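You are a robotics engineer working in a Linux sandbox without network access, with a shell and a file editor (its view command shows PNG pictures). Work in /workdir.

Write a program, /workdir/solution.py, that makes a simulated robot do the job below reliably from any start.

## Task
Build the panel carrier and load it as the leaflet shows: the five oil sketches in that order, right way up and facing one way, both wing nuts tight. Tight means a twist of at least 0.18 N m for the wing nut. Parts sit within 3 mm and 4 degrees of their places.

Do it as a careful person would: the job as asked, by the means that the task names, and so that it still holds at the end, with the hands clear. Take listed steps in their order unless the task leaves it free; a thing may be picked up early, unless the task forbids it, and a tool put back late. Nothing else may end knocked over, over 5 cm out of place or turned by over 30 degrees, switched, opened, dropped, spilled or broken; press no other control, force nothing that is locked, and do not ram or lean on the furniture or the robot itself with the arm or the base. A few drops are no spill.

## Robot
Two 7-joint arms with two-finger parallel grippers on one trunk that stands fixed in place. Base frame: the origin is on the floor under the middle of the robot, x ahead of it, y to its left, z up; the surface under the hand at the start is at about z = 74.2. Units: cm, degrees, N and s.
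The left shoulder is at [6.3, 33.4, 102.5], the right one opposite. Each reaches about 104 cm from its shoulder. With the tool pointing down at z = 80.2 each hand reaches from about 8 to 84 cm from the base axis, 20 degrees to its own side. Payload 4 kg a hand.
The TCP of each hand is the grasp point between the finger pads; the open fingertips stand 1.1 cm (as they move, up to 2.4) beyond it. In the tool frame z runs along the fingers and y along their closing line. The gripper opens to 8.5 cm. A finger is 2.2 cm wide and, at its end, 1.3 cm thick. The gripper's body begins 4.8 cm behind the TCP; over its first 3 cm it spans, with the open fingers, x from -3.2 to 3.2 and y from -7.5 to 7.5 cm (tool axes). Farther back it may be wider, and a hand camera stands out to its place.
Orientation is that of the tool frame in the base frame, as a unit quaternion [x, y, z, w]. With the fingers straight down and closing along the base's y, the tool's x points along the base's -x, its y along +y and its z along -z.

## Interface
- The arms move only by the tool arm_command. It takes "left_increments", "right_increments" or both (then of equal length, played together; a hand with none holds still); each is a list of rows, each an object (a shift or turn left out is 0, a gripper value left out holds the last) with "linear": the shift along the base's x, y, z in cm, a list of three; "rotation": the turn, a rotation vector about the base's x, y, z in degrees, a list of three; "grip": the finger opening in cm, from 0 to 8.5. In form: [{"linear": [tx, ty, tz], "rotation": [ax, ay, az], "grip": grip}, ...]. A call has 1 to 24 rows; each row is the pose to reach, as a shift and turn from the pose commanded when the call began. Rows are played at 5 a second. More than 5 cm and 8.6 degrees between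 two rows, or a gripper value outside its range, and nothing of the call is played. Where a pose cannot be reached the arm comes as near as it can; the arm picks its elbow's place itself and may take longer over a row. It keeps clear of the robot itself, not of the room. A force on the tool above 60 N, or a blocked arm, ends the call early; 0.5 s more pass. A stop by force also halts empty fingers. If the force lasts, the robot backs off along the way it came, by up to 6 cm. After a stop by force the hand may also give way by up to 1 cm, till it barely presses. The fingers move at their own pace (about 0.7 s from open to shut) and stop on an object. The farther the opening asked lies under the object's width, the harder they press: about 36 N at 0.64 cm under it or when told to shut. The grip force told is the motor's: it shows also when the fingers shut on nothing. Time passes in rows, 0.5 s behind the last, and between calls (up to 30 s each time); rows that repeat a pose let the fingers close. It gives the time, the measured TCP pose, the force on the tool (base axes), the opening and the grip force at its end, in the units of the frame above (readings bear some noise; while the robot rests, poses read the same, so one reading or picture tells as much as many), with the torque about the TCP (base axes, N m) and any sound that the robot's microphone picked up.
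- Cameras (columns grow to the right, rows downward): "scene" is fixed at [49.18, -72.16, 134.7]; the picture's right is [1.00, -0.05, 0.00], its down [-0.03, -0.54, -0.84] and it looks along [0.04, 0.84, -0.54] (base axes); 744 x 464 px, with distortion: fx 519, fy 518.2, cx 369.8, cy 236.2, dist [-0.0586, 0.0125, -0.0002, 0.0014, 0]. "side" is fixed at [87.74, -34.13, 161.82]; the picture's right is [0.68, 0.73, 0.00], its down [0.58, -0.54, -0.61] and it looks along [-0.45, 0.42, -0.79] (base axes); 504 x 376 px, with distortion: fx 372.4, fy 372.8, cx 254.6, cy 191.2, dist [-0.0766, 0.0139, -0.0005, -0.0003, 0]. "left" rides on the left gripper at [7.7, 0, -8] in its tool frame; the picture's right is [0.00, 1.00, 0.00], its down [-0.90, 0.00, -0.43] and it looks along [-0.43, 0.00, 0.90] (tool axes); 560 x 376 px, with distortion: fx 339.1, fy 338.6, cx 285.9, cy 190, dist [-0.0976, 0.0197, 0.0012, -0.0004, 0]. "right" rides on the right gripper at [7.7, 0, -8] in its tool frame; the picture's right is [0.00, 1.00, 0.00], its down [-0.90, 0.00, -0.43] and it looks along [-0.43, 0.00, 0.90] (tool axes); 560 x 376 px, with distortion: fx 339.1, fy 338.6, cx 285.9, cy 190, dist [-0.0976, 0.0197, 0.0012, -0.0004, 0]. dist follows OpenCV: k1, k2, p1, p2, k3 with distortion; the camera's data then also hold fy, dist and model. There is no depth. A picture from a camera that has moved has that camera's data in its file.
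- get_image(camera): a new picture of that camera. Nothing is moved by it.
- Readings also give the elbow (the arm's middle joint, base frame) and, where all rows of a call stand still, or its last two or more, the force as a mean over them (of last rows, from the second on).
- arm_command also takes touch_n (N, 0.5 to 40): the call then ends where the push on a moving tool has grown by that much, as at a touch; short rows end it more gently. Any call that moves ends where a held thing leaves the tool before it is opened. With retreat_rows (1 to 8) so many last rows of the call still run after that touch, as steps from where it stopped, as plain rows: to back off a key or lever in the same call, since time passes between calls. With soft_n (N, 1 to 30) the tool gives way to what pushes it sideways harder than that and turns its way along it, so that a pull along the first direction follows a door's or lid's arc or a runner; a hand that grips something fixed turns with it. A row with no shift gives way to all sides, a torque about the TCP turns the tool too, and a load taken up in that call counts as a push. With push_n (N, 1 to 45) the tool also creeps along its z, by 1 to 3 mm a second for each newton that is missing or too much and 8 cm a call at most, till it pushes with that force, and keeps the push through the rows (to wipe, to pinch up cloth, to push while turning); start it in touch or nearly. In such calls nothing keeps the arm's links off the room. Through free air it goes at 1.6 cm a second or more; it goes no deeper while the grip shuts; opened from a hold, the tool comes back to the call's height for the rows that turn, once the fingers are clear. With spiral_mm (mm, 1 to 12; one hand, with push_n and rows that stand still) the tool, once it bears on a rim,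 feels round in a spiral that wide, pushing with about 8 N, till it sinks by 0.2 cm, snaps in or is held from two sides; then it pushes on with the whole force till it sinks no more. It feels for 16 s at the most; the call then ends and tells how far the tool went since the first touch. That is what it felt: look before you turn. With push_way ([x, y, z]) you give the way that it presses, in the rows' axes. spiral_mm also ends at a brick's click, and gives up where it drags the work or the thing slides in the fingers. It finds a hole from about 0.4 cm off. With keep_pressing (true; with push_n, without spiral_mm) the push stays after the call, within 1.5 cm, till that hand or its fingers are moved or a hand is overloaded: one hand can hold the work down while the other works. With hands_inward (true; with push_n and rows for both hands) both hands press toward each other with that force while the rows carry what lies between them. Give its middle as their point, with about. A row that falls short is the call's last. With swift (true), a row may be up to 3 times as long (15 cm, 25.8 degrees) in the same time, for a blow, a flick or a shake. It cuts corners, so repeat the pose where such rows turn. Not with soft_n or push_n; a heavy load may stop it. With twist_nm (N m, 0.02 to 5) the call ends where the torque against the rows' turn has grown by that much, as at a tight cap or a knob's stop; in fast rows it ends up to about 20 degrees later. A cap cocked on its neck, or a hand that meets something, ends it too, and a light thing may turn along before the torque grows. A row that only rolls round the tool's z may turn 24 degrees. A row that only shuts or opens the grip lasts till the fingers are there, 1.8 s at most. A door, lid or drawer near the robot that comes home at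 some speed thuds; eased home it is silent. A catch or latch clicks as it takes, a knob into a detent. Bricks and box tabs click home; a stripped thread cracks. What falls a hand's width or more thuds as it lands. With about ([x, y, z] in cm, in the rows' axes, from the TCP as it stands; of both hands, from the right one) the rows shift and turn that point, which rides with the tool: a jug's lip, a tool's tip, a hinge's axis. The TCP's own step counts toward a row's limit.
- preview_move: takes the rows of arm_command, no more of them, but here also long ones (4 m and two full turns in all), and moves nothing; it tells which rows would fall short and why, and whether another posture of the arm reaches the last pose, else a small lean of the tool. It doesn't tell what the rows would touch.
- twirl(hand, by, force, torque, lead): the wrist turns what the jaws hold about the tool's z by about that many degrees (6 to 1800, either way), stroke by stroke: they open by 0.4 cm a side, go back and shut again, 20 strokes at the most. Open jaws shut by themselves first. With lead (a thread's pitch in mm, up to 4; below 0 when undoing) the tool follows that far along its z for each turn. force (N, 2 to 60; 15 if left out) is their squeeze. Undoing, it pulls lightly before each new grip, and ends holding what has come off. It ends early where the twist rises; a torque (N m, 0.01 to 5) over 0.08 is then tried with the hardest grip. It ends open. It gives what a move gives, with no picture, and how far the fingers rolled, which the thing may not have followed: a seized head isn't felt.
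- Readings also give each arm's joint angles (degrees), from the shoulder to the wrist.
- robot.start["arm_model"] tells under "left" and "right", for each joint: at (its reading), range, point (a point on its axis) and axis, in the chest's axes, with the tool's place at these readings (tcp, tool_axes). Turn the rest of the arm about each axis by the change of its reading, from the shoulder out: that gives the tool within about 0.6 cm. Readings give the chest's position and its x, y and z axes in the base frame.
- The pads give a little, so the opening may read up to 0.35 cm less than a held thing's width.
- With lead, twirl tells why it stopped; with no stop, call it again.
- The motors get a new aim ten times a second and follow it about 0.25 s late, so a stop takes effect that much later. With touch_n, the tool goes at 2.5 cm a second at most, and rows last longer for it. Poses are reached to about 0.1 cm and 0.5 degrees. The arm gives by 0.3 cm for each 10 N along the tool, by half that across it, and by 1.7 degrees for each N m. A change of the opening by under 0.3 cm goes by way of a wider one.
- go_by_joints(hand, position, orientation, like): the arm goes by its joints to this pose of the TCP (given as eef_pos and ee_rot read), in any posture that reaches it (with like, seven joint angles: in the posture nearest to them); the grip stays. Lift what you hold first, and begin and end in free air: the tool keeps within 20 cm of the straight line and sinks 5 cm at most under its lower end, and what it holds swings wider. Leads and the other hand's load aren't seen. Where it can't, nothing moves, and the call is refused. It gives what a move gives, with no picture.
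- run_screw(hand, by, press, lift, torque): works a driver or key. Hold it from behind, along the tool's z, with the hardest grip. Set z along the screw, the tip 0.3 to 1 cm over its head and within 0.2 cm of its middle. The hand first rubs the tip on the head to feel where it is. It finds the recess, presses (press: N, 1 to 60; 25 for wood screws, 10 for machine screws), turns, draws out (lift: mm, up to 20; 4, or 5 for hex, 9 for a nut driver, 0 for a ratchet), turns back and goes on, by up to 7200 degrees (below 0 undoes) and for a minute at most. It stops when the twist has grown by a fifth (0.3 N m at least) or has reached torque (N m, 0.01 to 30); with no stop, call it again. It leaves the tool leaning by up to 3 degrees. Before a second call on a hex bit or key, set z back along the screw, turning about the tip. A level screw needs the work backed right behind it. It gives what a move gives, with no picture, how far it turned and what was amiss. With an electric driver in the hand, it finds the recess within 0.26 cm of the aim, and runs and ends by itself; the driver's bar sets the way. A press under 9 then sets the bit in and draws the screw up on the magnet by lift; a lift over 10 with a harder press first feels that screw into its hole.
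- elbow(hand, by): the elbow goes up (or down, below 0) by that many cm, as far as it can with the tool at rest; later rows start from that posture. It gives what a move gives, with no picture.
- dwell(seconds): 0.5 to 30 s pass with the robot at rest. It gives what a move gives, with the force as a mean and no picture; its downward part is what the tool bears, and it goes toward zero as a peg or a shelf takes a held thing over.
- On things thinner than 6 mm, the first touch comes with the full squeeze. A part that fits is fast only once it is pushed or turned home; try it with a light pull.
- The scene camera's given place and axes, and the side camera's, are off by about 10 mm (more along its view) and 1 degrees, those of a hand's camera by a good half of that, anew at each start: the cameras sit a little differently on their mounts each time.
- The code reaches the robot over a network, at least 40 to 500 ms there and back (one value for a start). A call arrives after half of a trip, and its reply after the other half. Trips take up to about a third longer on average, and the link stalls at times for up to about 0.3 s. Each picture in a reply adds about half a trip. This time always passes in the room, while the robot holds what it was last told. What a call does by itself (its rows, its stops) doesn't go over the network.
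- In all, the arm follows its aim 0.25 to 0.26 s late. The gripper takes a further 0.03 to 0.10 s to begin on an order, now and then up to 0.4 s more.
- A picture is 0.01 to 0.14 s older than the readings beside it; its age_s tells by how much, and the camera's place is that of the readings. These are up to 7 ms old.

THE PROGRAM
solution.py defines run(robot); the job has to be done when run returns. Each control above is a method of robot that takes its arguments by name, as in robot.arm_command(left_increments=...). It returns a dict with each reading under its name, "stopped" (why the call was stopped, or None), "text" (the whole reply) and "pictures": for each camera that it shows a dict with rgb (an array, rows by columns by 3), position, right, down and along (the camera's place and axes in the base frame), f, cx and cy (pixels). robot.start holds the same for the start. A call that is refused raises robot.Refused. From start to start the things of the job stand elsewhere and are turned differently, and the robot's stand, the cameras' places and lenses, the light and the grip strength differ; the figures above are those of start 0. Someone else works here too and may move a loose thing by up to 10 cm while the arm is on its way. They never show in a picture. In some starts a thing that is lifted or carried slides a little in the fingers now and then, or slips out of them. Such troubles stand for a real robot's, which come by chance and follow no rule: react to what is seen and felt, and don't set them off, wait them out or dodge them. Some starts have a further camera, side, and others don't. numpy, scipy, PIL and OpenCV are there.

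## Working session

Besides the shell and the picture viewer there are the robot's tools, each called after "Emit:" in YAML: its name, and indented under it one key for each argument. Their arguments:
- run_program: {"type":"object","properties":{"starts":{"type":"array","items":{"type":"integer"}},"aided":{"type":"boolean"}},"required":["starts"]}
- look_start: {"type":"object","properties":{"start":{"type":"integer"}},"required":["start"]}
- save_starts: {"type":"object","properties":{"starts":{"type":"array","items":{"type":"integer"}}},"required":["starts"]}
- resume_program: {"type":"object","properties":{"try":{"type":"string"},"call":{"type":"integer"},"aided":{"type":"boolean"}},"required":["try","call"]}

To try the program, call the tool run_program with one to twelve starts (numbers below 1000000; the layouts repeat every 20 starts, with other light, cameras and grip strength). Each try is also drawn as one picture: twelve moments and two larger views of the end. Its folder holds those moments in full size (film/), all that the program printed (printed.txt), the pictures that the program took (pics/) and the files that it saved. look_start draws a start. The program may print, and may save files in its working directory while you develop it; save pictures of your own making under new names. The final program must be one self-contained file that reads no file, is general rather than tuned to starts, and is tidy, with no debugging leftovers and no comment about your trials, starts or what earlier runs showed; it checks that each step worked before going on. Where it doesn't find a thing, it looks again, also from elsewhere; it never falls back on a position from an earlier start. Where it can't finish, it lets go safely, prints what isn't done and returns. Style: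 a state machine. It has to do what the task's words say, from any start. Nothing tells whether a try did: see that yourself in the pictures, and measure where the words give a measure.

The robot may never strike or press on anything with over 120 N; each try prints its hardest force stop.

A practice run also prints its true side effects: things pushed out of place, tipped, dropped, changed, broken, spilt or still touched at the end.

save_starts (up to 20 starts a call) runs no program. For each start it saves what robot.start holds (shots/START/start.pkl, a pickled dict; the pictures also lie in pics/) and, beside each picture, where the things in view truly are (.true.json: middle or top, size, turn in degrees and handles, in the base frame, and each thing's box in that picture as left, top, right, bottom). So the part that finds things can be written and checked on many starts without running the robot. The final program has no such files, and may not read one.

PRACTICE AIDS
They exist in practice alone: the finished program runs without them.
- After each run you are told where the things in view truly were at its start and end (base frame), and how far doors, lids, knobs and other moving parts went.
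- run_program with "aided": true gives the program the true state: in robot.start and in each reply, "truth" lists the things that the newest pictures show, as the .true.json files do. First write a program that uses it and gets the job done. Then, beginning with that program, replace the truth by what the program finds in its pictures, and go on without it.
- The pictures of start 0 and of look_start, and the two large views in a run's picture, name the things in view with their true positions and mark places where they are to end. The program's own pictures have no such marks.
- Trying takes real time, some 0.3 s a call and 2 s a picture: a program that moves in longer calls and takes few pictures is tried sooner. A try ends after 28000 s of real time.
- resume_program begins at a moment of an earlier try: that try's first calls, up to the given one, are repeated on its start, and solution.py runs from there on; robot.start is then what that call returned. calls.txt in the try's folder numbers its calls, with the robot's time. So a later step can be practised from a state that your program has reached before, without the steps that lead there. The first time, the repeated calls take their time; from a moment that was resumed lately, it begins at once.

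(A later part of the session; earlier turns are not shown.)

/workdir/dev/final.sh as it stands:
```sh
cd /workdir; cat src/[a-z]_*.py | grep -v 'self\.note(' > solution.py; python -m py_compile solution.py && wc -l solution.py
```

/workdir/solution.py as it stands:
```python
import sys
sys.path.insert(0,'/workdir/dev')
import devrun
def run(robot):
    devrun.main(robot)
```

```bash
cd /workdir; cat src/g_job.py
```

```text
# ---------------------------------------------------------------- the job

ORDER = ('purple', 'blue', 'green', 'yellow', 'red')
# (point on the table, twist, pitch, distance) for the left hand; the right one takes the mirror image.
SURVEY = [((54, 14), 40, -3, 47), ((44, 30), 100, -25, 44), ((46, 14), 140, 5, 32), ((50, 16), 180, -25, 45),
          ((44, 26), 220, 0, 32), ((46, 6), 260, -25, 44), ((52, 24), 320, -10, 36)]
PARKED = np.array([32.0, 55.0, 110.0])
# Sketches and the handle go in one end first; ENDS is how far their ends lie from their middle.
ENDS = {SKETCH: 7.5, HANDLE: ROD_X}
SWING = 0.26
FINGER_END = 2.1
SOCKET, SOCKET_TIPS, SOCKET_LAG = 1.2, 1.45, 21.0
TIGHT = 0.26
MOST_SETBACKS, MOST_RESCUES = 10, 10


class Setback(Exception):
    """A step did not work out. thing: what has to be looked for again; again: the state to go on with at once."""

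    def __init__(self, reason, thing=None, again=None):
        super().__init__(reason)
        self.thing, self.again = thing, again


class Job:
    """The state machine: each state is a method that returns the name of the next one."""

    def __init__(self, robot):
        self.robot = robot
        self.hands = [Hand(robot, name) for name in ('right', 'left')]
        self.scene = Scene(74.2)
        self.scene.order = ORDER
        self.hand, self.holder, self.transfer = self.hands[0], None, None
        self.tight, self.strokes = [], 0
        self.missing, self.manoeuvre = None, None
        self.setbacks = self.rescues = self.surveys = 0

    def run(self, state='survey'):
        while state:
            try:
                state = getattr(self, state)()
            except (Setback, self.robot.Refused) as trouble:
                print(f'{state}: {trouble}')
                self.note('SETBACK', state, trouble)
                self.missing = getattr(trouble, 'thing', None)
                self.setbacks += 1
                if state == 'pick':
                    self.scene.failed_takes.append(self.transfer.take())
                after = {'give_up': 'finish', 'finish': None}
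                onward = getattr(trouble, 'again', None) or 'recover'
                state = after.get(state, onward if self.setbacks <= MOST_SETBACKS else 'give_up')

    # ------------------------------------------------------------ moving about

    @property
    def held(self):
        """The part in the hand that is in use, as a list of one or none."""
        return [self.transfer.part] if self.hand is self.holder else []

    def other(self, hand):
        return self.hands[hand is self.hands[0]]

    def use(self, hand):
        """Gets the other hand out of this one's way."""
        self.park(self.other(hand))
        self.hand = hand

    def park(self, hand):
        position = PARKED * (1, hand.side, 1)
        if np.linalg.norm(hand.tool[:3, 3] - position) > 3:
            self.hand = hand
            self.travel(pointing_down(position, hand.bearing(position) + np.clip(hand.wrist, 90, 270)))

    def load(self):
        """The held part's solids, in the tool's frame."""
        return [apply(inverse(self.transfer.grasp), solid) for part in self.held for solid in part.shape.solids]

    def overhead(self, tool):
        """The pose over this one at which the hand and its load clear everything on the table."""
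        scene, corners = self.scene, np.vstack(hand_solids(self.hand.opening) + self.load())
        tops = [apply(thing.pose, thing.shape.corners)[:, 2].max() for thing in scene.others(scene.leaflet, *self.held)]
        level = max(tops + [scene.table_z + ROD_TOP]) + 2.0 + sum(6.0 if part.astray else 2.0 for part in self.held)
        for _ in range(2):
            tool = self.hand.within_reach(lifted(tool, max(0.0, level - apply(tool, corners)[:, 2].min())))
        return tool

    def go(self, target, **options):
        self.expect_arrival(self.hand.move(target, **options))

    def expect_arrival(self, stopped):
        self.expect_held()
        if stopped:
            raise Setback(f'a move was stopped: {stopped}')

    def gripping(self):
        return -0.3 < self.transfer.hand.opening - self.transfer.grip.width < 0.2

    def expect_held(self):
        if self.held and not self.gripping():
            self.note('LOST', self.transfer.held_pose(), self.hand.opening, self.hand.reading['stopped'])
            part = self.transfer.part
            part.pose, part.astray = self.transfer.held_pose(), True
            raise Setback(f'the {part.name} left the fingers', part)

    def rise(self):
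        top = self.overhead(self.hand.tool)
        if top[2, 3] > self.hand.tool[2, 3] + 0.2:
            self.go(top, rest=0)

    def travel(self, target, grip=None):
        """Goes up, across and, feeling for anything in the way, down to a pose."""
        self.rise()
        self.hand.unwind(165 if self.held else 140)
        top = self.overhead(target)
        high_enough = top[2, 3] < target[2, 3] + 0.2
        stopped = self.hand.move(top, grip=grip, rest=2 if high_enough else 0)
        if stopped == FELL_SHORT:
            self.rise()
            self.hand.unwind(140)
            stopped = self.hand.move(top, grip=grip, rest=2)
        self.expect_arrival(stopped)
        if not high_enough:
            self.go(target, step=1.0, rest=2, touch_n=8)

    # ------------------------------------------------------------ looking

    def look_from(self, target, twist, pitch, span):
        hand = self.hand
        self.travel(self.overhead(hand.viewpoint(target, hand.bearing(target) + twist, pitch, span)))
        return self.view()

    def look_round(self, target):
        """Pictures of a place from four sides, each as slanting as the arm allows."""
        hand, views = self.hand, []
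        for twist in sorted((55, 135, 225, 305), reverse=bool(hand.wrist > 180)):
            pitches = [pitch for pitch in (8, 0, -8, -16)
                       if strain(hand, hand.viewpoint(target, hand.bearing(target) + twist, pitch, 36)) < 4]
            views.append(self.look_from(target, twist, max(pitches, default=-20), 36))
        return views

    def view(self):
        """A picture by the hand in use, in which its load is known to hide things."""
        view = self.hand.view()
        if self.held:
            self.follow_slide(view)
        view.fingers = Solids(view.fingers.solids + self.load())
        return view

    def doubts(self, fit, allowance):
        """Whether the pictures bear a fit out too little. After a setback and its wider look, less is asked."""
        return fit.support < LEAST_SUPPORT - allowance - 0.04 * min(self.setbacks, 3)

    def see_loose(self, part, views):
        fit = (self.scene.fit_resting if part.astray else self.scene.fit_loose)(part, part.pose, views)
        self.note('loose', part.name, inverse(part.pose) @ fit.pose, fit.support, fit.cross_support)
        if self.doubts(fit, 0.1 if part.astray else 0.02):
            raise Setback(f'the {part.name} is not where it was', part)
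        part.pose = fit.pose

    def see_carrier(self, views):
        scene = self.scene
        fit = scene.fit_carrier(scene.base.pose, views, *self.held)
        self.note('carrier', inverse(scene.base.pose) @ fit.pose, fit.support, fit.cross_support)
        if self.doubts(fit, 0.1):
            raise Setback('the carrier is not where it was', scene.base)
        scene.move_carrier(fit.pose)

    def fit_held(self, view, freedom, reach, slide=np.eye(4), **options):
        """Fits the held part, which may have moved about the point between the pads."""
        transfer = self.transfer
        pads = transfer.pads()
        guess = transfer.held_pose() @ pose(pads) @ slide @ pose(-pads)
        return fit_edges(alone(transfer.part.shape), guess, [view], freedom, reach=reach, pivot=pads, **options)

    def measure_held(self):
        """Measures where along its length the part is held."""
        transfer = self.transfer
        fit = self.fit_held(self.hand.view(), (0.1, 0.1, 0.01, 0.1, 0.05, 0.1), 9, colour=transfer.part.colour)
        change = inverse(transfer.held_pose()) @ fit.pose
        self.note('held', change, fit.support, fit.cross_support)
        transfer.grasp = pose((-change[0, 3], 0, 0)) @ transfer.grasp

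    def follow_slide(self, view):
        """Sees how far the part has slid down in the fingers. A sketch shows edge on, so its slide has to be felt."""
        transfer, part = self.transfer, self.transfer.part
        if part.colour:
            return
        freedom = (0.01, 0.01, 0.3, 1.0 if part.shape is HANDLE else 0.03, 0.05, 0.03)
        deepest = transfer.overlap() - 0.3
        drops = [0.0, *np.arange(0.35, deepest, 0.35), *np.arange(-0.35, transfer.overlap() - transfer.full_overlap, -0.35)]
        fits = [self.fit_held(view, freedom, 6, pose(-drop * UP)) for drop in drops]
        fit = max(fits, key=lambda fit: fit.support + fit.cross_support / 2 + 0.05 * (fit is fits[0]))
        drop = transfer.held_pose()[2, 3] - fit.pose[2, 3]
        self.note('slide', inverse(transfer.held_pose()) @ fit.pose, fit.support, fit.cross_support)
        if fit.support < 0.25:
            raise Setback(f'the {part.name} has moved in the fingers', again='put_back')
        transfer.grasp = inverse(fit.pose if abs(drop) > 0.2 else lifted(fit.pose, drop)) @ self.hand.tool

    # ------------------------------------------------------------ states: finding things

    def survey(self):
        """Looks over the whole table with both hands, each time from slightly different places."""
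        scene, views, heights = self.scene, [], []
        offset = apply(upright((0, 0, 0), 140 * self.surveys), (5 * (self.surveys > 0), 0, 0))
        self.surveys += 1
        for hand in self.hands:
            self.use(hand)
            stops = [((x, y * hand.side, scene.table_z) + offset, 180 + hand.side * (twist - 180), pitch, span)
                     for (x, y), twist, pitch, span in SURVEY]
            stops.sort(key=lambda stop: stop[1], reverse=bool(hand.wrist > 180))
            own = [self.look_from(*stop) for stop in stops]
            views += own
            if not hand.eye.calibrated:
                result = calibrate(hand.eye, own, scene.table_z)
                self.note('calibration', hand.name, result, hand.eye.softness)
                if not result:
                    raise Setback(f'the {hand.name} camera saw too little of the table')
                heights.append(result[0])
                hand.eye.calibrated = True
        if heights:
            scene.table_z = float(np.mean(heights))
        scene.outline = table_outline(views, scene.table_z)
        if not scene.search_carrier(views):
            raise Setback('the base was not found')
        scene.search_loose([thing for thing in scene.loose() if not thing.astray], views)
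        self.note('found', *[(t.name, t.pose) for t in scene.things])
        sketches = [thing for thing in scene.others() if thing.colour]
        for thing in scene.loose():
            if thing.pose is None and thing.colour and sketches:
                thing.pose, thing.lost = sketches[0].pose, True
            elif thing.pose is None or thing.lost:
                if thing is scene.leaflet or not scene.find(thing, views, TABLE):
                    raise Setback(f'the {thing.name} was not found')
                thing.lost = True
        return 'choose'

    def search(self):
        """Looks round the place where the missing thing was last seen, also at what it may have knocked."""
        scene, thing = self.scene, self.missing
        centre = np.r_[thing.middle[:2], scene.table_z + 4]
        region = centre[:2] - 25, centre[:2] + 25
        if thing is scene.base:
            if not scene.search_carrier(self.look_round(centre), region, *self.held):
                raise Setback('the carrier was not found nearby', thing if self.held else None)
            return 'carry' if self.held else 'choose'
        self.use(min(self.hands, key=lambda hand: np.linalg.norm(hand.shoulder - centre)))
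        views = self.look_round(centre)
        scene.review(views, centre)
        # A part that is not needed yet may lie under a fallen one; it is looked for again when its turn comes.
        can_wait = thing not in next_parts(scene) and any(part.astray for part in next_parts(scene))
        if not scene.find(thing, views, region) and not can_wait:
            raise Setback(f'the {thing.name} was not found nearby', again='survey')
        thing.lost = thing.astray and np.linalg.norm(thing.middle[:2] - centre[:2]) > 9
        self.note('search', thing.name, thing.pose, thing.middle, 'astray' * thing.astray, 'far' * bool(thing.lost))
        return 'choose'

    # ------------------------------------------------------------ states: fitting a part

    def choose(self):
        scene = self.scene
        if any(nut in scene.carrier and nut not in self.tight for nut in scene.nuts):
            return 'straddle'
        self.missing = next((thing for thing in scene.loose() if thing.lost), None)
        if self.missing:
            return 'search'
        parts = next_parts(scene)
        if not parts:
            return 'finish'
        if parts[0].colour == ORDER[0]:
            self.choose_front()
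        fallen = [part for part in parts if part.astray]
        in_the_way = any(gap_between(part.shape, part.pose, other) < 0.3 for part in fallen for other in scene.carrier)
        ready = [part for part in parts if part not in fallen and not in_the_way]
        self.transfer = plan_fitting(scene, self.hands, ready) if ready else None
        return 'pick' if self.transfer else 'rescue'

    def choose_front(self):
        """Either long side of the empty carrier can be its front; takes the one that is easier to load."""
        scene = self.scene
        fronts = [scene.base.pose, scene.base.pose @ HALF_TURN]
        costs = []
        for scene.base.pose in fronts:
            plans = [plan_fitting(scene, self.hands, [sketch]) for sketch in scene.sketches.values()]
            costs.append(sum(option.cost if option else 1000 for option in plans))
        scene.base.pose = fronts[np.argmin(costs)]

    def pick(self):
        transfer = self.transfer
        hand, part, grip = transfer.hand, transfer.part, transfer.grip
        self.note('transfer', part.name, hand.name, part.pose, transfer.seat, transfer.grasp, transfer.cost)
        self.use(hand)
        over = BACK_OFF if transfer.slanting else transfer.overlap() + 1.5
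        in_stand = part.colour and not part.astray
        # A sketch is first seen from its front, or from its back if the front is close to the robot.
        aside = part.pose[:3, :3] @ (0, -9 if in_stand else 0, 0)
        aside *= 1 if part.middle[0] + aside[0] > 22 else -1
        self.travel(hand.within_reach(pose(aside) @ lifted(transfer.take(over), 7)), grip.opening)
        views = [self.view()]
        self.see_loose(part, views)
        self.note('facing', part.colour and self.scene.facing(part, part.pose, views))
< truncated lines 303-436 >
...in zip(first, across, sinking)],
                      [tool((x, 0, -0.65), (y, z)) for x, y, z in zip(second, across, sinking)]):
            stopped = stopped or hand.play(poses + poses[-1:] * 2, touch_n=12)
            self.note('stage', stopped, inverse(entry) @ transfer.held_pose(), hand.force @ entry[:3, :3], hand.torque @ entry[:3, :3], hand.force[2] - free)
            self.expect_held()
            if stopped:
                raise Setback(f'the {transfer.part.name} met something')
            if hand.force[2] - free > 1.8:
                raise Setback(f'an end of the {transfer.part.name} did not go in')
        return 'seat'

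    def seat(self):
        """Slides the part down into its seat; a board that stands on the housing's rim is wiggled in.

        A sketch is let go a little earlier, since only the fingers' ends fit between it and its neighbour.
        """
        transfer, hand = self.transfer, self.hand
        for attempt in range(7 if transfer.part.shape is BOARD else 3):
            height = transfer.misfit()[2, 3]
            if attempt and transfer.part.shape is BOARD and height < 1:
                wiggle = [upright((0, 0.15 * math.sin(4 * angle), 0), (1 + attempt) * math.sin(angle))
                          for angle in np.linspace(0, 2 * np.pi, 22)]
                seat = lifted(transfer.host.pose @ transfer.seat, height)
                hand.play([seat @ step @ transfer.grasp for step in wiggle], push_n=5, push_way=[0, 0, -1])
                self.note('wiggle', hand.reading['stopped'], transfer.misfit(), hand.force)
                self.go(transfer.put(transfer.misfit()[2, 3] + 0.3))
            elif attempt:
                self.go(transfer.put(height + 0.2))
            short = transfer.overlap() - FINGER_END if transfer.part.colour else -0.7
            height = self.lower(transfer.misfit()[2, 3] - short, 0.4, 3.5 + 2 * min(attempt, 2))
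            if height > max(short, 0) + 0.25:
                self.view()
                height = transfer.misfit()[2, 3]
            if height < -0.55 and not transfer.part.colour:
                raise Setback(f'the {transfer.part.name} met no seat', self.scene.base)
            if height < max(short, 0) + 0.25:
                return 'release'
        raise Setback(f'the {transfer.part.name} did not go home')

    def release(self):
        scene, transfer = self.scene, self.transfer
        part = transfer.part
        self.hand.set_grip(0.9 if part.colour else transfer.grip.opening)
        self.holder = None
        part.pose, part.lost = right_way_up(part.shape, transfer.host.pose @ transfer.seat), not transfer.fitting
        if not transfer.fitting:
            self.go(self.hand.tool @ pose(-BACK_OFF * UP), step=1.0)
            return 'choose'
        scene.carrier.append(part)
        self.go(lifted(self.hand.tool, transfer.overlap() + 3), step=1.0, rest=2)
        return 'check'

    def check(self):
        """Sees that the part sits in its seat."""
        scene, part = self.scene, self.transfer.part
        for twist in (None, 130, 230):
            views = [self.look_from(part.pose[:3, 3], twist, -15, 36) if twist else self.view()]
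            fit = fit_edges(alone(part.shape), part.pose, views, IN_CARRIER, scene.others(part), colour=part.colour)
            self.note('check', part.name, inverse(part.pose) @ fit.pose, fit.support, fit.cross_support)
            if fit.support > LEAST_SUPPORT:
                self.setbacks = self.rescues = 0
                self.see_carrier(views)
                return 'choose'
        scene.carrier.remove(part)
        part.astray = True
        raise Setback(f'the {part.name} is not in its seat', part)

    # ------------------------------------------------------------ states: parts that cannot be fitted from where they are

    def rescue(self):
        """Finds a way to get a fallen or ill-placed part to stand where it can be fitted from."""
        scene, hands = self.scene, self.hands
        part = max(next_parts(scene), key=lambda part: (part.astray, part.middle[2]))
        self.rescues += 1
        if self.rescues > MOST_RESCUES:
            return 'give_up'
        self.transfer = (plan_return if part.colour else plan_relay)(scene, hands, part)
        if not part.colour and (not self.transfer or self.transfer.cost > 35):
            for state, planner in (('hoist', plan_hoist), ('drag', plan_drag)):
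                self.manoeuvre = planner(scene, hands, part)
                if self.manoeuvre:
                    return state
        if not self.transfer:
            raise Setback(f'no way was found to get at the {part.name}', part)
        return 'pick'

    def set_down(self):
        """Stands the part on its spot outside the carrier."""
        transfer = self.transfer
        self.travel(transfer.put(transfer.entry + 5))
        if self.lower(transfer.misfit()[2, 3] + 1.5, 0.25, 3) > 0.8 and transfer.part.colour:
            self.feel_round(6, 4)
        return 'release'

    def drag(self):
        """Slides the part over the table under the fingertips."""
        drag = self.manoeuvre
        hand, part, first = drag.hand, drag.part, drag.tools[0]
        self.note('drag', part.name, hand.name, first, drag.tools[-1], len(drag.tools))
        self.use(hand)
        self.travel(lifted(first, 3), drag.opening)
        if not hand.move(lifted(first, -0.8), step=0.3, touch_n=3):
            raise Setback(f'the fingers did not meet the {part.name}', part)
        tools = [first] * 4 + drag.tools
        for k in range(0, len(tools), ROWS_PER_CALL):
            level = hand.tool[2, 3] - first[2, 3]
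            poses = [lifted(tool, level) for tool in tools[k:k + ROWS_PER_CALL]]
            stopped = hand.play(poses + poses[-1:], push_n=4 if part.shape is NUT else 8, push_way=[0, 0, -1])
            self.note('dragged', stopped, hand.tool, hand.force)
            if stopped not in (None, FELL_SHORT):
                break
        part.pose, part.lost, part.astray = drag.goal, True, True
        hand.shift(3 * UP, step=1.0)
        return 'choose'

    def hoist(self):
        """Nips a flat board between both hands and swings it upright."""
        hoist = self.manoeuvre
        board, nips = hoist.board, hoist.nips(19)
        self.note('hoist', hoist.hinge, hoist.tilt, hoist.cost, *[nips[0] @ grasp for grasp in hoist.grasps])
        self.use(self.hands[0])
        board.lost = True
        for self.hand, grasp in zip(self.hands, hoist.grasps):
            tool = pose(0.8 * hoist.outward(self.hand)) @ nips[0] @ grasp
            self.travel(lifted(tool, 3), 0)
            self.go(tool, step=0.5, touch_n=4)
        for poses in (nips[:1] * 14, nips[1:10], nips[10:] + nips[-1:] * 3):
            if self.squeeze(poses) or any(hand.force @ hoist.outward(hand) < 1 for hand in self.hands):
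                break
        else:
            board.pose = hoist.goal
        for self.hand in self.hands:
            self.hand.shift(1.2 * hoist.outward(self.hand), step=0.4)
        self.park(self.hands[0])
        self.hand = self.hands[1]
        return 'choose'

    def squeeze(self, poses):
        """Takes the point between the nips through some poses, with both hands pressing inward. Returns why it was stopped."""
        right = self.hands[0].tool
        nips = [hand.tool @ inverse(grasp) for hand, grasp in zip(self.hands, self.manoeuvre.grasps)]
        here = pose((nips[1] - nips[0])[:3, 3] / 2) @ nips[0]
        rows = increments(here, poses)
        reading = self.robot.arm_command(left_increments=rows, right_increments=rows, push_n=3.2, hands_inward=True,
                                         about=(here - right)[:3, 3].tolist())
        for hand in self.hands:
            hand.reading = reading
        self.note('squeeze', reading['stopped'], *[(inverse(poses[-1]) @ hand.tool @ inverse(grasp), hand.force) for hand, grasp in zip(self.hands, self.manoeuvre.grasps)])
        return reading['stopped']

    # ------------------------------------------------------------ states: the wing nuts

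    def start_nut(self):
        """Gives the nut its first half turn on the rod, and tries it with a light pull."""
        scene, transfer, hand = self.scene, self.transfer, self.hand
        self.line_up()
        if self.lower(1.1, 0.12, 2) < transfer.entry - 0.6:
            raise Setback('the nut missed the rod', scene.base)
        if self.setbacks:
            self.feel_round(5, 2)
        axis = pose(transfer.held_pose()[:3, 3])
        hand.play([axis @ upright((0, 0, 0), -8 * k) @ inverse(axis) @ hand.tool for k in range(1, 24)],
                  push_n=4, push_way=[0, 0, -1])
        self.note('turned', hand.reading['stopped'], transfer.misfit(), hand.force, hand.torque)
        held = hand.shift((0, 0, 0.8), step=0.1, touch_n=2.5)
        self.note('pull', held, transfer.misfit(), hand.force)
        if not (held and self.gripping()):
            raise Setback('the nut did not take the thread')
        transfer.part.pose = scene.base.pose @ transfer.seat @ upright((0, 0, transfer.entry - 0.15), yaw_of(transfer.misfit()))
        scene.carrier.append(transfer.part)
        self.holder = None
        self.setbacks = self.rescues = self.strokes = 0
        hand.set_grip(transfer.grip.opening)
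        return 'straddle'

    def loose_nut(self):
        return next(nut for nut in self.scene.nuts if nut in self.scene.carrier and nut not in self.tight)

    def socket_pose(self, nut, height=0.0, turn=0.0):
        """The tool's pose with the fingers on both sides of the wings, and room in the wrist for a stroke."""
        tool = lifted(nut.pose, height + SOCKET_TIPS + fingertip(SOCKET)) @ pointing_down((0, 0, 0), turn)
        return tool if 160 < self.hand.twist(tool) <= 340 else tool @ HALF_TURN

    def straddle(self):
        """Looks at the carrier and brings the open fingers down over the nut's wings."""
        hand, nut = self.transfer.hand, self.loose_nut()
        self.use(hand)
        if distance(hand.tool, nut.pose) > 1:
            self.travel(self.socket_pose(nut, 1.5), 2.4)
        else:
            self.go(lifted(hand.tool, 1.6), grip=2.4, rest=0)
            self.go(self.socket_pose(nut, 1.5), rest=2)
        self.see_carrier([self.view()])
        for turn in (0, 60, -60):
            self.go(self.socket_pose(nut, 1.4, turn))
            if not hand.move(self.socket_pose(nut, 0, turn), step=0.35, touch_n=3):
                hand.set_grip(SOCKET)
                return 'stroke'
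            self.go(lifted(hand.tool, 1.0), rest=0)
        raise Setback('the fingers did not get over the wings', self.scene.base)

    def stroke(self):
        """Turns the nut by half a turn, or until it resists."""
        hand, nut = self.hand, self.loose_nut()
        end = max(hand.twist(hand.tool) - 180 - SOCKET_LAG, 40)
        while (left := hand.twist(hand.tool) - end) > 5:
            stopped = hand.roll(-left, 20 if self.strokes < 7 else 9, twist_nm=0.12)
            self.note('stroke', self.strokes, stopped, inverse(nut.pose) @ hand.tool, hand.force, hand.torque, hand.opening)
            if (stopped or abs(hand.torque[2]) > 0.1) and self.tighten():
                self.tight.append(nut)
                break
        self.strokes += 1
        sunk = min(THREAD_PITCH / 2, nut.pose[2, 3] - self.scene.table_z - NUT_SEAT_Z)
        nut.pose = upright(nut.pose[:3, 3] - sunk * UP, lean_and_yaw(hand.tool)[1] + SOCKET_LAG)
        if nut in self.tight:
            self.go(hand.tool, grip=2.4)
            self.go(lifted(hand.tool, 3), step=1.0)
            self.setbacks = 0
            return 'choose'
        if self.strokes > 40:
            raise Setback('the nut does not come tight')
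        if self.strokes % 4 == 0:
            return 'straddle'
        hand.roll(SOCKET_LAG / 3, 8)
        self.go(lifted(hand.tool, 1.4), rest=0)
        hand.roll(hand.twist(self.socket_pose(nut)) - hand.twist(hand.tool), 22)
        self.go(self.socket_pose(nut, 1.3), rest=0)
        return 'straddle' if hand.move(self.socket_pose(nut), step=0.35, touch_n=3) else 'stroke'

    def tighten(self):
        """Turns on in small steps while the nut resists. Returns whether the twist reached the mark twice."""
        hand, twists = self.hand, []
        while hand.twist(hand.tool) > 15:
            step = 1.5 if twists and twists[-1] > TIGHT else 4
            hand.play([hand.tool @ upright((0, 0, 0), step)] * 3)
            twists.append(abs(hand.torque[2]))
            self.note('step', hand.twist(hand.tool), hand.force, hand.torque, hand.opening)
            if len(twists) > 1 and (min(twists[-2:]) > TIGHT or max(twists[-2:]) < 0.08):
                return twists[-1] > TIGHT
        return False

    # ------------------------------------------------------------ states: trouble, and the end

    def back_out(self):
        """Lifts the hand clear: with its part if it still holds one, else with the fingers open."""
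        transfer = self.transfer
        if self.holder and self.gripping():
            self.use(self.holder)
            if transfer.misfit()[2, 3] < transfer.entry + 1 and distance(transfer.held_pose(), transfer.put()) < 4:
                self.hand.shift((0, 0, transfer.entry + 1 - transfer.misfit()[2, 3]), step=0.5, touch_n=12)
        else:
            self.holder = None
            if transfer and self.hand.opening < transfer.grip.opening:
                self.hand.set_grip(transfer.grip.opening)
        self.rise()

    def recover(self):
        """Backs out of whatever went wrong, and has the scene or the held part looked at again."""
        self.back_out()
        if self.missing:
            self.missing.lost = self.missing is not self.scene.base
            return 'search'
        if not self.held:
            return 'survey'
        self.transfer.failures += 1
        return 'carry' if self.transfer.fitting and self.transfer.failures < 3 else 'put_back'

    def put_back(self):
        """Returns the held part to where it was taken, so that it can be gripped afresh."""
        self.back_out()
        if not self.held:
            return 'survey'
        self.transfer.host, self.transfer.seat = self.scene.table, self.transfer.part.pose
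        return 'set_down'

    def give_up(self):
        if self.put_back() == 'set_down':
            self.set_down()
            self.release()
        return 'finish'

    def finish(self):
        scene = self.scene
        undone = [f'{part.name} not fitted' for part in scene.sought if part not in scene.carrier + [scene.leaflet]]
        undone += ['nut not tight' for nut in scene.nuts if nut in scene.carrier and nut not in self.tight]
        print('Not done: ' + ', '.join(undone) if undone else 'The carrier is built and loaded, and both nuts are tight.')
        for hand in sorted(self.hands, key=lambda hand: hand is not self.hand):
            self.park(hand)


def run(robot):
    Job(robot).run()
```

```bash
cd /workdir; sed -n 92,165p runs/064_start116/log.txt | cut -c1-230
```

```text
124 p37 loose blue [-0.08 -0.02 0.00 | 0.0 0.0 0.0] 0.80 0.49
124 p37 loose blue [0.04 0.02 0.00 | 0.0 0.0 -0.0] 0.80 0.55
127 p37 gripped None 0.36 39.10 [-0.02 -0.04 0.06 | -0.2 -0.1 -0.0]
128 p38 held [-0.01 -0.07 -0.00 | -0.0 -0.0 -0.1] 0.58 0.21
128 p38 == lift t=273 real=307
129 p38 lifted None [-0.5  0.5 -0.7] 38.80
129 p38 == carry t=277 real=311
132 p39 carrier [0.06 -0.02 -0.02 | 0.0 0.0 0.0] 0.78 0.83
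134 p40 carrier [-0.02 0.02 -0.01 | 0.0 -0.0 0.0] 0.80 0.83
134 p40 == gauge t=285 real=320
142 p40 gauge [0.19 0.2 ] [ 0.2  -0.03]
144 p41 held [-0.17 -0.01 -0.00 | 0.2 0.0 -0.0] 0.37 0.15
144 p41 == insert t=304 real=341
146 p41 stage None [-0.30 0.00 0.05 | -0.2 3.8 0.2] [ 0.25 -0.68  0.04] [-0.01  0.01 -0.  ] 0.43
147 p41 stage None [0.16 0.13 -0.02 | 0.3 0.8 -0.1] [ 1.19 -0.42  5.91] [0.04 0.38 0.01] 6.30
147 p41 SETBACK insert an end of the blue did not go in
147 p41 == recover t=316 real=358
149 p41 == carry t=319 real=362
151 p42 carrier [-0.01 -0.01 0.01 | -0.0 -0.0 -0.1] 0.79 0.89
153 p43 carrier [0.00 -0.00 0.00 | 0.0 -0.0 0.0] 0.81 0.89
153 p43 == gauge t=324 real=367
161 p43 gauge [1.08 0.12] [0.64 4.45]
163 p44 held [0.15 0.02 -0.00 | 0.1 0.0 0.1] 0.39 0.59
163 p44 == insert t=343 real=383
165 p44 stage None [-0.40 0.05 0.07 | -0.1 4.2 -0.0] [ 0.58 -0.19  3.14] [ 0.    0.23 -0.02] 3.62
165 p44 SETBACK insert an end of the blue did not go in
165 p44 == recover t=350 real=389
167 p44 == carry t=352 real=391
169 p45 carrier [0.05 0.02 -0.00 | -0.0 0.0 -0.0] 0.79 0.90
171 p46 carrier [-0.08 -0.04 -0.01 | 0.0 -0.0 -0.2] 0.76 0.72
171 p46 == gauge t=357 real=397
179 p46 gauge [0.69 0.62] [0.66 0.32]
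181 p47 held [-0.05 -0.05 -0.00 | 0.1 0.0 -0.0] 0.53 0.47
181 p47 == insert t=375 real=415
183 p47 stage None [-0.29 -0.13 0.03 | 0.1 3.7 0.1] [ 0.19  0.94 -0.12] [ 0.14 -0.03  0.06] 0.38
184 p47 stage None [0.06 0.02 -0.62 | 0.1 0.4 -0.0] [-0.22  0.03 -0.19] [ 0.02  0.02 -0.02] 0.31
184 p47 == seat t=388 real=425
186 p47 lower stopped in row 14 (right hand): the force on the tool changed by as much as was asked; the commanded pose now lies on the row's line, as far along as the tool got [0.07 0.01 0.02 | 0.3 0.4 -0.0] [ 0.  -0.4  0.4] [-0.
186 p47 == release t=394 real=431
188 p47 == check t=397 real=434
189 p48 check blue [0.02 0.03 -0.25 | -0.0 0.1 0.2] 0.88 0.80
189 p48 carrier [0.01 0.09 0.01 | -0.0 0.0 0.0] 0.83 0.73
189 p48 == choose t=397 real=435
189 p48 == pick t=397 real=437
189 p48 transfer green right [41.43 -33.88 74.79 | 0.0 0.0 -64.2] [0.00 0.00 1.70 | 0.0 0.0 0.0] [0.07 -0.00 9.07 | -179.8 0.0 7.9] 0.26
192 p49 loose green [0.02 -0.10 0.00 | 0.0 0.0 -0.1] 0.88 0.82
192 p49 facing 0.75
195 p50 loose green [-0.02 -0.04 0.00 | 0.0 0.0 0.1] 0.69 0.08
195 p50 loose green [0.02 0.03 0.00 | 0.0 0.0 -0.2] 0.77 0.51
198 p50 gripped None 0.42 38.70 [-0.11 0.03 -0.04 | 0.1 -0.2 -0.1]
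199 p51 held [-0.06 -0.09 -0.00 | -0.0 -0.0 -0.1] 0.42 0.00
199 p51 == lift t=412 real=449
200 p51 lifted None [0.1 0.5 0.5] 38.90
200 p51 == carry t=416 real=453
203 p52 carrier [0.05 -0.02 -0.00 | 0.0 0.0 -0.2] 0.79 0.90
205 p53 carrier [-0.01 0.00 -0.00 | 0.0 0.0 -0.0] 0.79 0.91
205 p53 == gauge t=424 real=463
212 p53 gauge [0.14 0.7 ] [ 0.44 -2.59]
214 p54 held [-0.00 -0.04 -0.00 | 0.0 0.0 -0.0] 0.25 0.00
214 p54 == insert t=442 real=478
216 p54 stage None [-0.30 0.16 0.03 | -0.2 3.7 -0.1] [ 0.21  0.03 -0.74] [0.01 0.   0.  ] -0.23
217 p54 stage None [0.15 0.04 -0.31 | 0.3 1.0 0.1] [ 1.23 -1.01  6.42] [-0.05  0.47  0.05] 6.93
217 p54 SETBACK insert an end of the green did not go in
217 p54 == recover t=454 real=493
219 p54 == carry t=457 real=496
221 p55 carrier [-0.02 -0.01 0.00 | -0.0 0.0 -0.0] 0.76 0.91
223 p56 carrier [-0.01 -0.01 0.01 | 0.0 0.0 -0.0] 0.78 0.91
223 p56 == gauge t=462 real=503
231 p56 gauge [ 0.85 -0.07] [0.42 4.27]
233 p57 held [0.01 -0.08 -0.00 | -0.0 0.0 -0.1] 0.49 0.41
233 p57 == insert t=481 real=524
235 p57 stage None [-0.28 0.13 0.03 | 0.4 3.8 0.1] [-0.4   0.2  -0.21] [-0.    0.01 -0.01] 0.14
236 p57 stage None [0.14 -0.05 -0.54 | -0.2 0.2 0.3] [ 0.02  0.19 -0.48] [-0.    0.04  0.01] -0.13
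236 p57 == seat t=494 real=538
```

```bash
cd /workdir; sed -n 296,445p src/g_job.py
```

```text
        # A sketch is first seen from its front, or from its back if the front is close to the robot.
        aside = part.pose[:3, :3] @ (0, -9 if in_stand else 0, 0)
        aside *= 1 if part.middle[0] + aside[0] > 22 else -1
        self.travel(hand.within_reach(pose(aside) @ lifted(transfer.take(over), 7)), grip.opening)
        views = [self.view()]
        self.see_loose(part, views)
        self.note('facing', part.colour and self.scene.facing(part, part.pose, views))
        if in_stand and self.scene.facing(part, part.pose, views) < 0:
            part.pose = part.pose @ HALF_TURN
            raise Setback(f'the {part.name} faces the other way', again='choose')
        self.travel(transfer.take(over))
        views.append(self.view())
        self.see_loose(part, views[1:])
        self.see_loose(part, views)
        self.go(transfer.take(over - 0.8), rest=0)
        blocked = hand.move(transfer.take(), step=0.5, touch_n=4)
        if not blocked:
            hand.set_grip(0)
        self.note('gripped', blocked, hand.opening, hand.reading[hand.name + '_grasp_force'], inverse(transfer.take()) @ hand.tool)
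        if blocked or not self.gripping():
            hand.set_grip(grip.opening)
            hand.move(transfer.take(over), step=1.0, touch_n=8)
            raise Setback(f'the fingers did not get hold of the {part.name}', part)
        self.holder = hand
        # The pads square the part up; only what lies in their plane is kept of the tool's error.
        error = inverse(transfer.take()) @ hand.tool
        transfer.grasp = transfer.grasp @ pose(error[:3, 3] * (1, 0, 1), turn_of(error) * (0, 1, 0))
        if transfer.fitting:
            self.measure_held()
        return 'lift'

    def lift(self):
        """Draws the part straight up from its place, unless something else comes up with it."""
        transfer, hand, start = self.transfer, self.hand, self.hand.tool
        caught = hand.shift(LIFT * UP, step=0.5, rest=0, touch_n=7 if transfer.part.shape is BOARD else 3)
        self.note('lifted', caught, hand.force, hand.reading[hand.name + '_grasp_force'])
        self.expect_held()
        if caught:
            hand.move(start, step=0.5, touch_n=8)
            hand.set_grip(transfer.grip.opening)
            raise Setback(f'the {transfer.part.name} is caught', transfer.part)
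        return 'carry' if transfer.fitting else 'set_down'

    def carry(self):
        """Takes the part over its seat, looking at it and at the carrier from two places."""
        transfer, views = self.transfer, []
        for shift in transfer.grip.looks:
            hover = transfer.put(transfer.entry + max(2.0, transfer.overlap() + 0.4 if transfer.part.colour else 0))
            hover = pose(pointing_down((0, 0, 0), lean_and_yaw(hover)[1])[:3, :2] @ shift) @ hover
            if views:
                self.go(hover, step=1.0, rest=2, touch_n=8)
            else:
                self.travel(self.overhead(hover))
            views.append(self.view())
            self.see_carrier(views)
        return {BOARD: 'thread_board', SKETCH: 'gauge', HANDLE: 'gauge', NUT: 'start_nut'}[transfer.part.shape]

    def gauge(self):
        """Touches a board's top or a rod with each end of the part, to learn how it has slid and turned in the fingers."""
        transfer, hand = self.transfer, self.hand
        rest_x, rest_y = (ROD_X + BORE_Y, -GROOVE_PITCH / 2) if transfer.part.colour else (ROD_X, 0)
        top = transfer.host.pose @ transfer.seat @ pose((0, rest_y, transfer.entry))
        reach, leading, touches = ENDS[SKETCH], transfer.leading_end(), []

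        def heights(values):
            grasp = transfer.slid(*values)
            return [apply(inverse(top) @ tool @ inverse(grasp), corner)[2] for tool, corner in touches]

        drop, doubt = 0.0, transfer.overlap() + 0.8
        for end, step in ((leading, 0.2), (-leading, 0.12)):
            corner = np.array([end * reach, 0, 0])
            tool = top @ pose((end * rest_x, 0, drop), (0, end * 8, 0)) @ pose(-corner) @ transfer.grasp
            self.go(lifted(tool, doubt), touch_n=4)
            touched = hand.move(lifted(tool, -1.9), step=step, touch_n=1.5)
            self.expect_held()
            if not touched:
                raise Setback(f'the {transfer.part.name} hangs askew in the fingers', again='put_back')
            touches.append((hand.tool, corner))
            drop, doubt = heights((0, 0))[0], 1.9
            self.go(lifted(hand.tool, 2), rest=0)
        self.note('gauge', np.array(heights((0, 0))), least_squares(heights, (0, 0)).x)
        transfer.grasp = transfer.slid(*least_squares(heights, (0, 0)).x)
        self.go(transfer.put(transfer.entry + 1.0))
        self.measure_held()
        return 'insert'

    def line_up(self):
        """Brings the part just over its way in."""
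        transfer = self.transfer
        for _ in range(3):
            self.hand.move(transfer.put(transfer.entry + 0.25), touch_n=3)
            error = transfer.misfit()
            self.note('align', error, self.hand.reading['stopped'])
            if np.abs(error[:2, 3]).max() < 0.06 and np.abs(turn_of(error)).max() < 0.4:
                break

    def lower(self, by, step, touch):
        """Lowers the held part until it touches. Returns how far it then is over its seat."""
        stopped = self.hand.shift((0, 0, -by), step=step, touch_n=touch)
        self.note('lower', stopped, self.transfer.misfit(), self.hand.force, self.hand.torque)
        self.expect_held()
        return self.transfer.misfit()[2, 3]

    def feel_round(self, push, width):
        self.hand.play([self.hand.tool] * 4, push_n=push, spiral_mm=width, push_way=[0, 0, -1])
        self.note('spiral', self.hand.reading['stopped'], self.transfer.misfit(), self.hand.force)
        self.expect_held()
        return self.transfer.misfit()[2, 3]

    def thread_board(self):
        """Sets the board's bore on its rod."""
        transfer = self.transfer
        for _ in range(3):
            self.line_up()
            if self.lower(1.2, 0.15, 2) < transfer.entry - 0.5 or self.feel_round(6, 3) < transfer.entry - 0.5:
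                return 'seat'
        raise Setback('the board did not go on its rod')

    def insert(self):
        """Eases a part in, one end after the other: each end sinks slowly while it swings to and fro over its way in."""
        transfer, hand = self.transfer, self.hand
        reach, entry = ENDS[transfer.part.shape], transfer.host.pose @ lifted(transfer.seat, transfer.entry)
        inward = -transfer.leading_end()
        corner = pose((-inward * reach, 0, 0))

        def tool(first, second):
            """The first end at this (inward, across, up) from its way in, and the second at this (across, up)."""
            turn = inward * np.degrees([0, first[2] - second[1], second[0] - first[1]]) / (2 * reach)
            return entry @ corner @ pose(np.multiply(first, (inward, 1, 1)), turn) @ inverse(corner) @ transfer.grasp

        share = np.linspace(0, 1, 22)
        width = SWING * np.minimum(1, 4 * (1 - share))
        along, across, sinking = width * np.sin(10 * np.pi * share), width * np.sin(6 * np.pi * share), 0.1 - 0.65 * share
        if transfer.part.colour:
            # The first corner is kept clear of its groove's floor, and then drawn toward it to free the other.
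            first, second = np.full_like(share, 0.28), np.full_like(share, -0.12)
        else:
            first, second = 0.6 * along, 0.3 * along
        stopped = hand.play([tool((first[0], 0, 0.2), (0, 1.2))] * 4, touch_n=4)
        free = hand.force[2]
        for poses in ([tool((x, y, z), (y, z + 1.0)) for x, y, z in zip(first, across, sinking)],
                      [tool((x, 0, -0.65), (y, z)) for x, y, z in zip(second, across, sinking)]):
            stopped = stopped or hand.play(poses + poses[-1:] * 2, touch_n=12)
            self.note('stage', stopped, inverse(entry) @ transfer.held_pose(), hand.force @ entry[:3, :3], hand.torque @ entry[:3, :3], hand.force[2] - free)
            self.expect_held()
            if stopped:
                raise Setback(f'the {transfer.part.name} met something')
            if hand.force[2] - free > 1.8:
                raise Setback(f'an end of the {transfer.part.name} did not go in')
        return 'seat'
```

```bash
cd /workdir; for r in runs/064_start* runs/06[0-3]_start10*; do echo $r; grep -h " gauge \[" $r/log.txt | cut -d' ' -f3- | tr '\n' ';' | cut -c1-400; echo; done; awk 'length>120' src/*.py | grep -v 'self.note(' | wc -l;  nproc
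```

```text
runs/064_start110
gauge [0.12 0.13] [ 0.12 -0.05];gauge [0.07 0.09] [ 0.08 -0.11];gauge [0.58 0.52] [0.55 0.29];gauge [0.08 0.11] [ 0.1  -0.13];gauge [0.14 0.69] [ 0.43 -2.52];gauge [ 0.89 -0.27] [0.36 5.32];gauge [0.05 0.95] [0.49 3.65];

runs/064_start114
gauge [1.03 1.34] [ 1.2  -1.45];gauge [0.13 0.09] [ 0.11 -0.2 ];gauge [0.06 0.35] [ 0.21 -1.34];gauge [0.5  0.42] [ 0.46 -0.38];gauge [0.36 0.34] [ 0.36 -0.09];gauge [ 0.04 -0.01] [ 0.02 -0.19];

runs/064_start116
gauge [0.78 0.71] [0.76 0.33];gauge [0.19 0.2 ] [ 0.2  -0.03];gauge [1.08 0.12] [0.64 4.45];gauge [0.69 0.62] [0.66 0.32];gauge [0.14 0.7 ] [ 0.44 -2.59];gauge [ 0.85 -0.07] [0.42 4.27];gauge [0.14 0.19] [ 0.17 -0.22];gauge [0.21 0.2 ] [0.2  0.04];gauge [0.01 0.06] [0.03 0.22];

runs/064_start118
gauge [0.08 0.1 ] [ 0.09 -0.08];gauge [0.94 0.95] [0.95 0.04];gauge [0.07 0.07] [ 0.07 -0.03];gauge [0.77 0.71] [ 0.75 -0.26];gauge [0.1  0.07] [ 0.09 -0.13];gauge [0.09 0.06] [ 0.08 -0.14];

runs/060_start104
gauge [0.07 0.05] [ 0.06 -0.11];gauge [0.58 0.54] [ 0.57 -0.18];gauge [0.16 0.11] [ 0.14 -0.2 ];

runs/060_start106
gauge [0.13 0.14] [ 0.14 -0.02];gauge [0.16 0.13] [0.15 0.14];gauge [2.69 2.51] [2.63 0.84];gauge [0.06 0.1 ] [ 0.08 -0.16];gauge [1.01 0.85] [0.94 0.72];gauge [0.02 0.05] [0.04 0.15];

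runs/060_start107
gauge [0.21 0.17] [0.19 0.17];gauge [0.14 0.18] [ 0.16 -0.16];gauge [0.09 0.12] [ 0.11 -0.13];gauge [0.11 0.13] [ 0.12 -0.08];gauge [0.17 0.11] [0.14 0.29];gauge [0.01 0.04] [0.03 0.11];

runs/060_start108
gauge [0.11 0.13] [ 0.12 -0.06];gauge [0.16 0.14] [0.15 0.11];gauge [0.08 0.12] [ 0.1  -0.19];gauge [0.1  0.07] [0.09 0.12];gauge [0.12 0.05] [0.09 0.31];gauge [0.   0.04] [0.02 0.17];

28
2
```

```bash
cd /workdir; awk 'length>120 {print FILENAME":"FNR": "$0}' src/*.py | grep -v 'self.note('; sh dev/final.sh; python - <<'E'
import ast,re,collections
s=open('/workdir/solution.py').read()
t=ast.parse(s)
names=collections.Counter(re.findall(r'[A-Za-z_]\w*',s))
for n in ast.walk(t):
    if isinstance(n,(ast.FunctionDef,ast.ClassDef)) and names[n.name]<2: print('unused def',n.name)
    if isinstance(n,ast.Name) and isinstance(n.ctx,ast.Store) and names[n.id]<2: print('unused var',n.id,n.lineno)
    if isinstance(n,ast.Attribute) and isinstance(n.ctx,ast.Store) and names[n.attr]<2: print('unused attr',n.attr,n.lineno)
    if isinstance(n,(ast.Import,ast.ImportFrom)):
        for a in n.names:
            if names[a.asname or a.name]<2: print('unused import',a.name)
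for f in ast.walk(t):
    if isinstance(f,ast.FunctionDef):
        st={n.id for n in ast.walk(f) if isinstance(n,ast.Name) and isinstance(n.ctx,ast.Store)}
        ld={n.id for n in ast.walk(f) if isinstance(n,ast.Name) and isinstance(n.ctx,ast.Load)}
        args={a.arg for a in f.args.args}
        for x in (st|args)-ld-{'_','self'}: print('local unused',f.name,x)
E
grep -n -E "note|open\(|pickle|truth|start [0-9]|trial" solution.py | head
```

```text
src/a_geometry.py:187:         return np.array([points[g].mean(0) for g in groups]), np.array([normals[g].sum(0) / len(points) for g in groups])
src/c_vision.py:47:         bent = [x * radial + 2 * p1 * x * y + p2 * (r2 + 2 * x * x), y * radial + p1 * (r2 + 2 * y * y) + 2 * p2 * x * y]
src/c_vision.py:71:                 cv2.fillConvexPoly(mask, cv2.convexHull(self.project(np.array([*solid[ahead], *cuts])).astype(np.int32)), 1)
src/c_vision.py:387:     reach: how many pixels from the guess edges are sought. With a colour, all that is not of that colour is dimmed first.
src/d_hand.py:25:     return [{'linear': (p[:3, 3] - start[:3, 3]).tolist(), 'rotation': turn_of(p @ inverse(start)).tolist()} for p in poses]
src/d_hand.py:162:         """Goes back to an easy posture, a little higher, if one of the arm's rolling joints has wound past the limit."""
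src/e_scene.py:102:                 votes += list(side * (bare(rgb) - paint(rgb, sketch.name))[0, view.unblocked(face, self.others(sketch))])
src/e_scene.py:122:         guesses = [self.level(guess, look.foot) @ pose(turn=yaw * UP) for yaw in ((0, 18, -18) if thing.shape is NUT else [0])]
src/e_scene.py:128:         return fit_edges(self.carrier_parts(), self.level(guess), views, ON_TABLE, self.others(*self.carrier, *left_out))
src/e_scene.py:217:         rests = distinct([settled(shape, fit.pose, self.table_z) for fit in sorted(fits, key=lambda f: -f.support)], shape)
src/e_scene.py:236:         """Of the four poses with one outline: that with the paint where it shows, and its top up or the way it rolled."""
src/e_scene.py:240:         return max((place for place in places if place[:3, 2] @ top >= 0), key=lambda place: self.facing(sketch, place, views))
src/e_stray.py:8:               NUT: [(0, 0, -1), (0, 0, 1), (0, 0.887, 0.462), (0, -0.887, 0.462), *box((-0.3, 0.3), (-0.954, 0.954), [0])]}
src/e_stray.py:27:         return ndimage.grey_dilation(self.tops, footprint=near, structure=-np.where(near, low, 0), mode='nearest') > -0.3
src/e_stray.py:50:     """Where some views show a missing thing's stuff that no other thing accounts for (1), and where they lack it (-1)."""
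src/e_stray.py:110:             middles[:, 2] = np.maximum(middles[:, 2], self.table_z - (turns[:, 2] @ (shape.corners - shape.middle).T).min(1))
src/f_plan.py:59:           Grip(3.72, 5.2, from_aside((0, 0, 1.58), 90, (45, 60, 75, 88), 0.55, 0.68, [pose(turn=a * UP) for a in (-17, 17)])),
src/f_plan.py:158:         return cost + cramp(scene, shape, corridor(tool, self.slanting), self.part, least=0 if self.part.astray else 0.2)
src/f_plan.py:350:     if board.shape is not BOARD or board.middle[2] > scene.table_z + BOARD.high[1] + 0.15 or abs(board.pose[1, 0]) < 0.5:
src/f_plan.py:352:     hinges = [scene.level(pose(board.middle) @ upright((0, 0, 0), yaw_of(board.pose) + yaw)) @ pose((0, -BOARD_TOP / 2, 0))
src/g_job.py:192:         drops = [0.0, *np.arange(0.35, deepest, 0.35), *np.arange(-0.35, transfer.overlap() - transfer.full_overlap, -0.35)]
src/g_job.py:354:         """Touches a board's top or a rod with each end of the part, to learn how it has slid and turned in the fingers."""
src/g_job.py:415:         """Eases a part in, one end after the other: each end sinks slowly while it swings to and fro over its way in."""
src/g_job.py:428:         along, across, sinking = width * np.sin(10 * np.pi * share), width * np.sin(6 * np.pi * share), 0.1 - 0.65 * share
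src/g_job.py:503:     # ------------------------------------------------------------ states: parts that cannot be fitted from where they are
src/g_job.py:574:         """Takes the point between the nips through some poses, with both hands pressing inward. Returns why it was stopped."""
src/g_job.py:604:         transfer.part.pose = scene.base.pose @ transfer.seat @ upright((0, 0, transfer.entry - 0.15), yaw_of(transfer.misfit()))
src/g_job.py:721:         print('Not done: ' + ', '.join(undone) if undone else 'The carrier is built and loaded, and both nuts are tight.')
2448 solution.py
unused var NUT_TOP 221
local unused lower stopped
```

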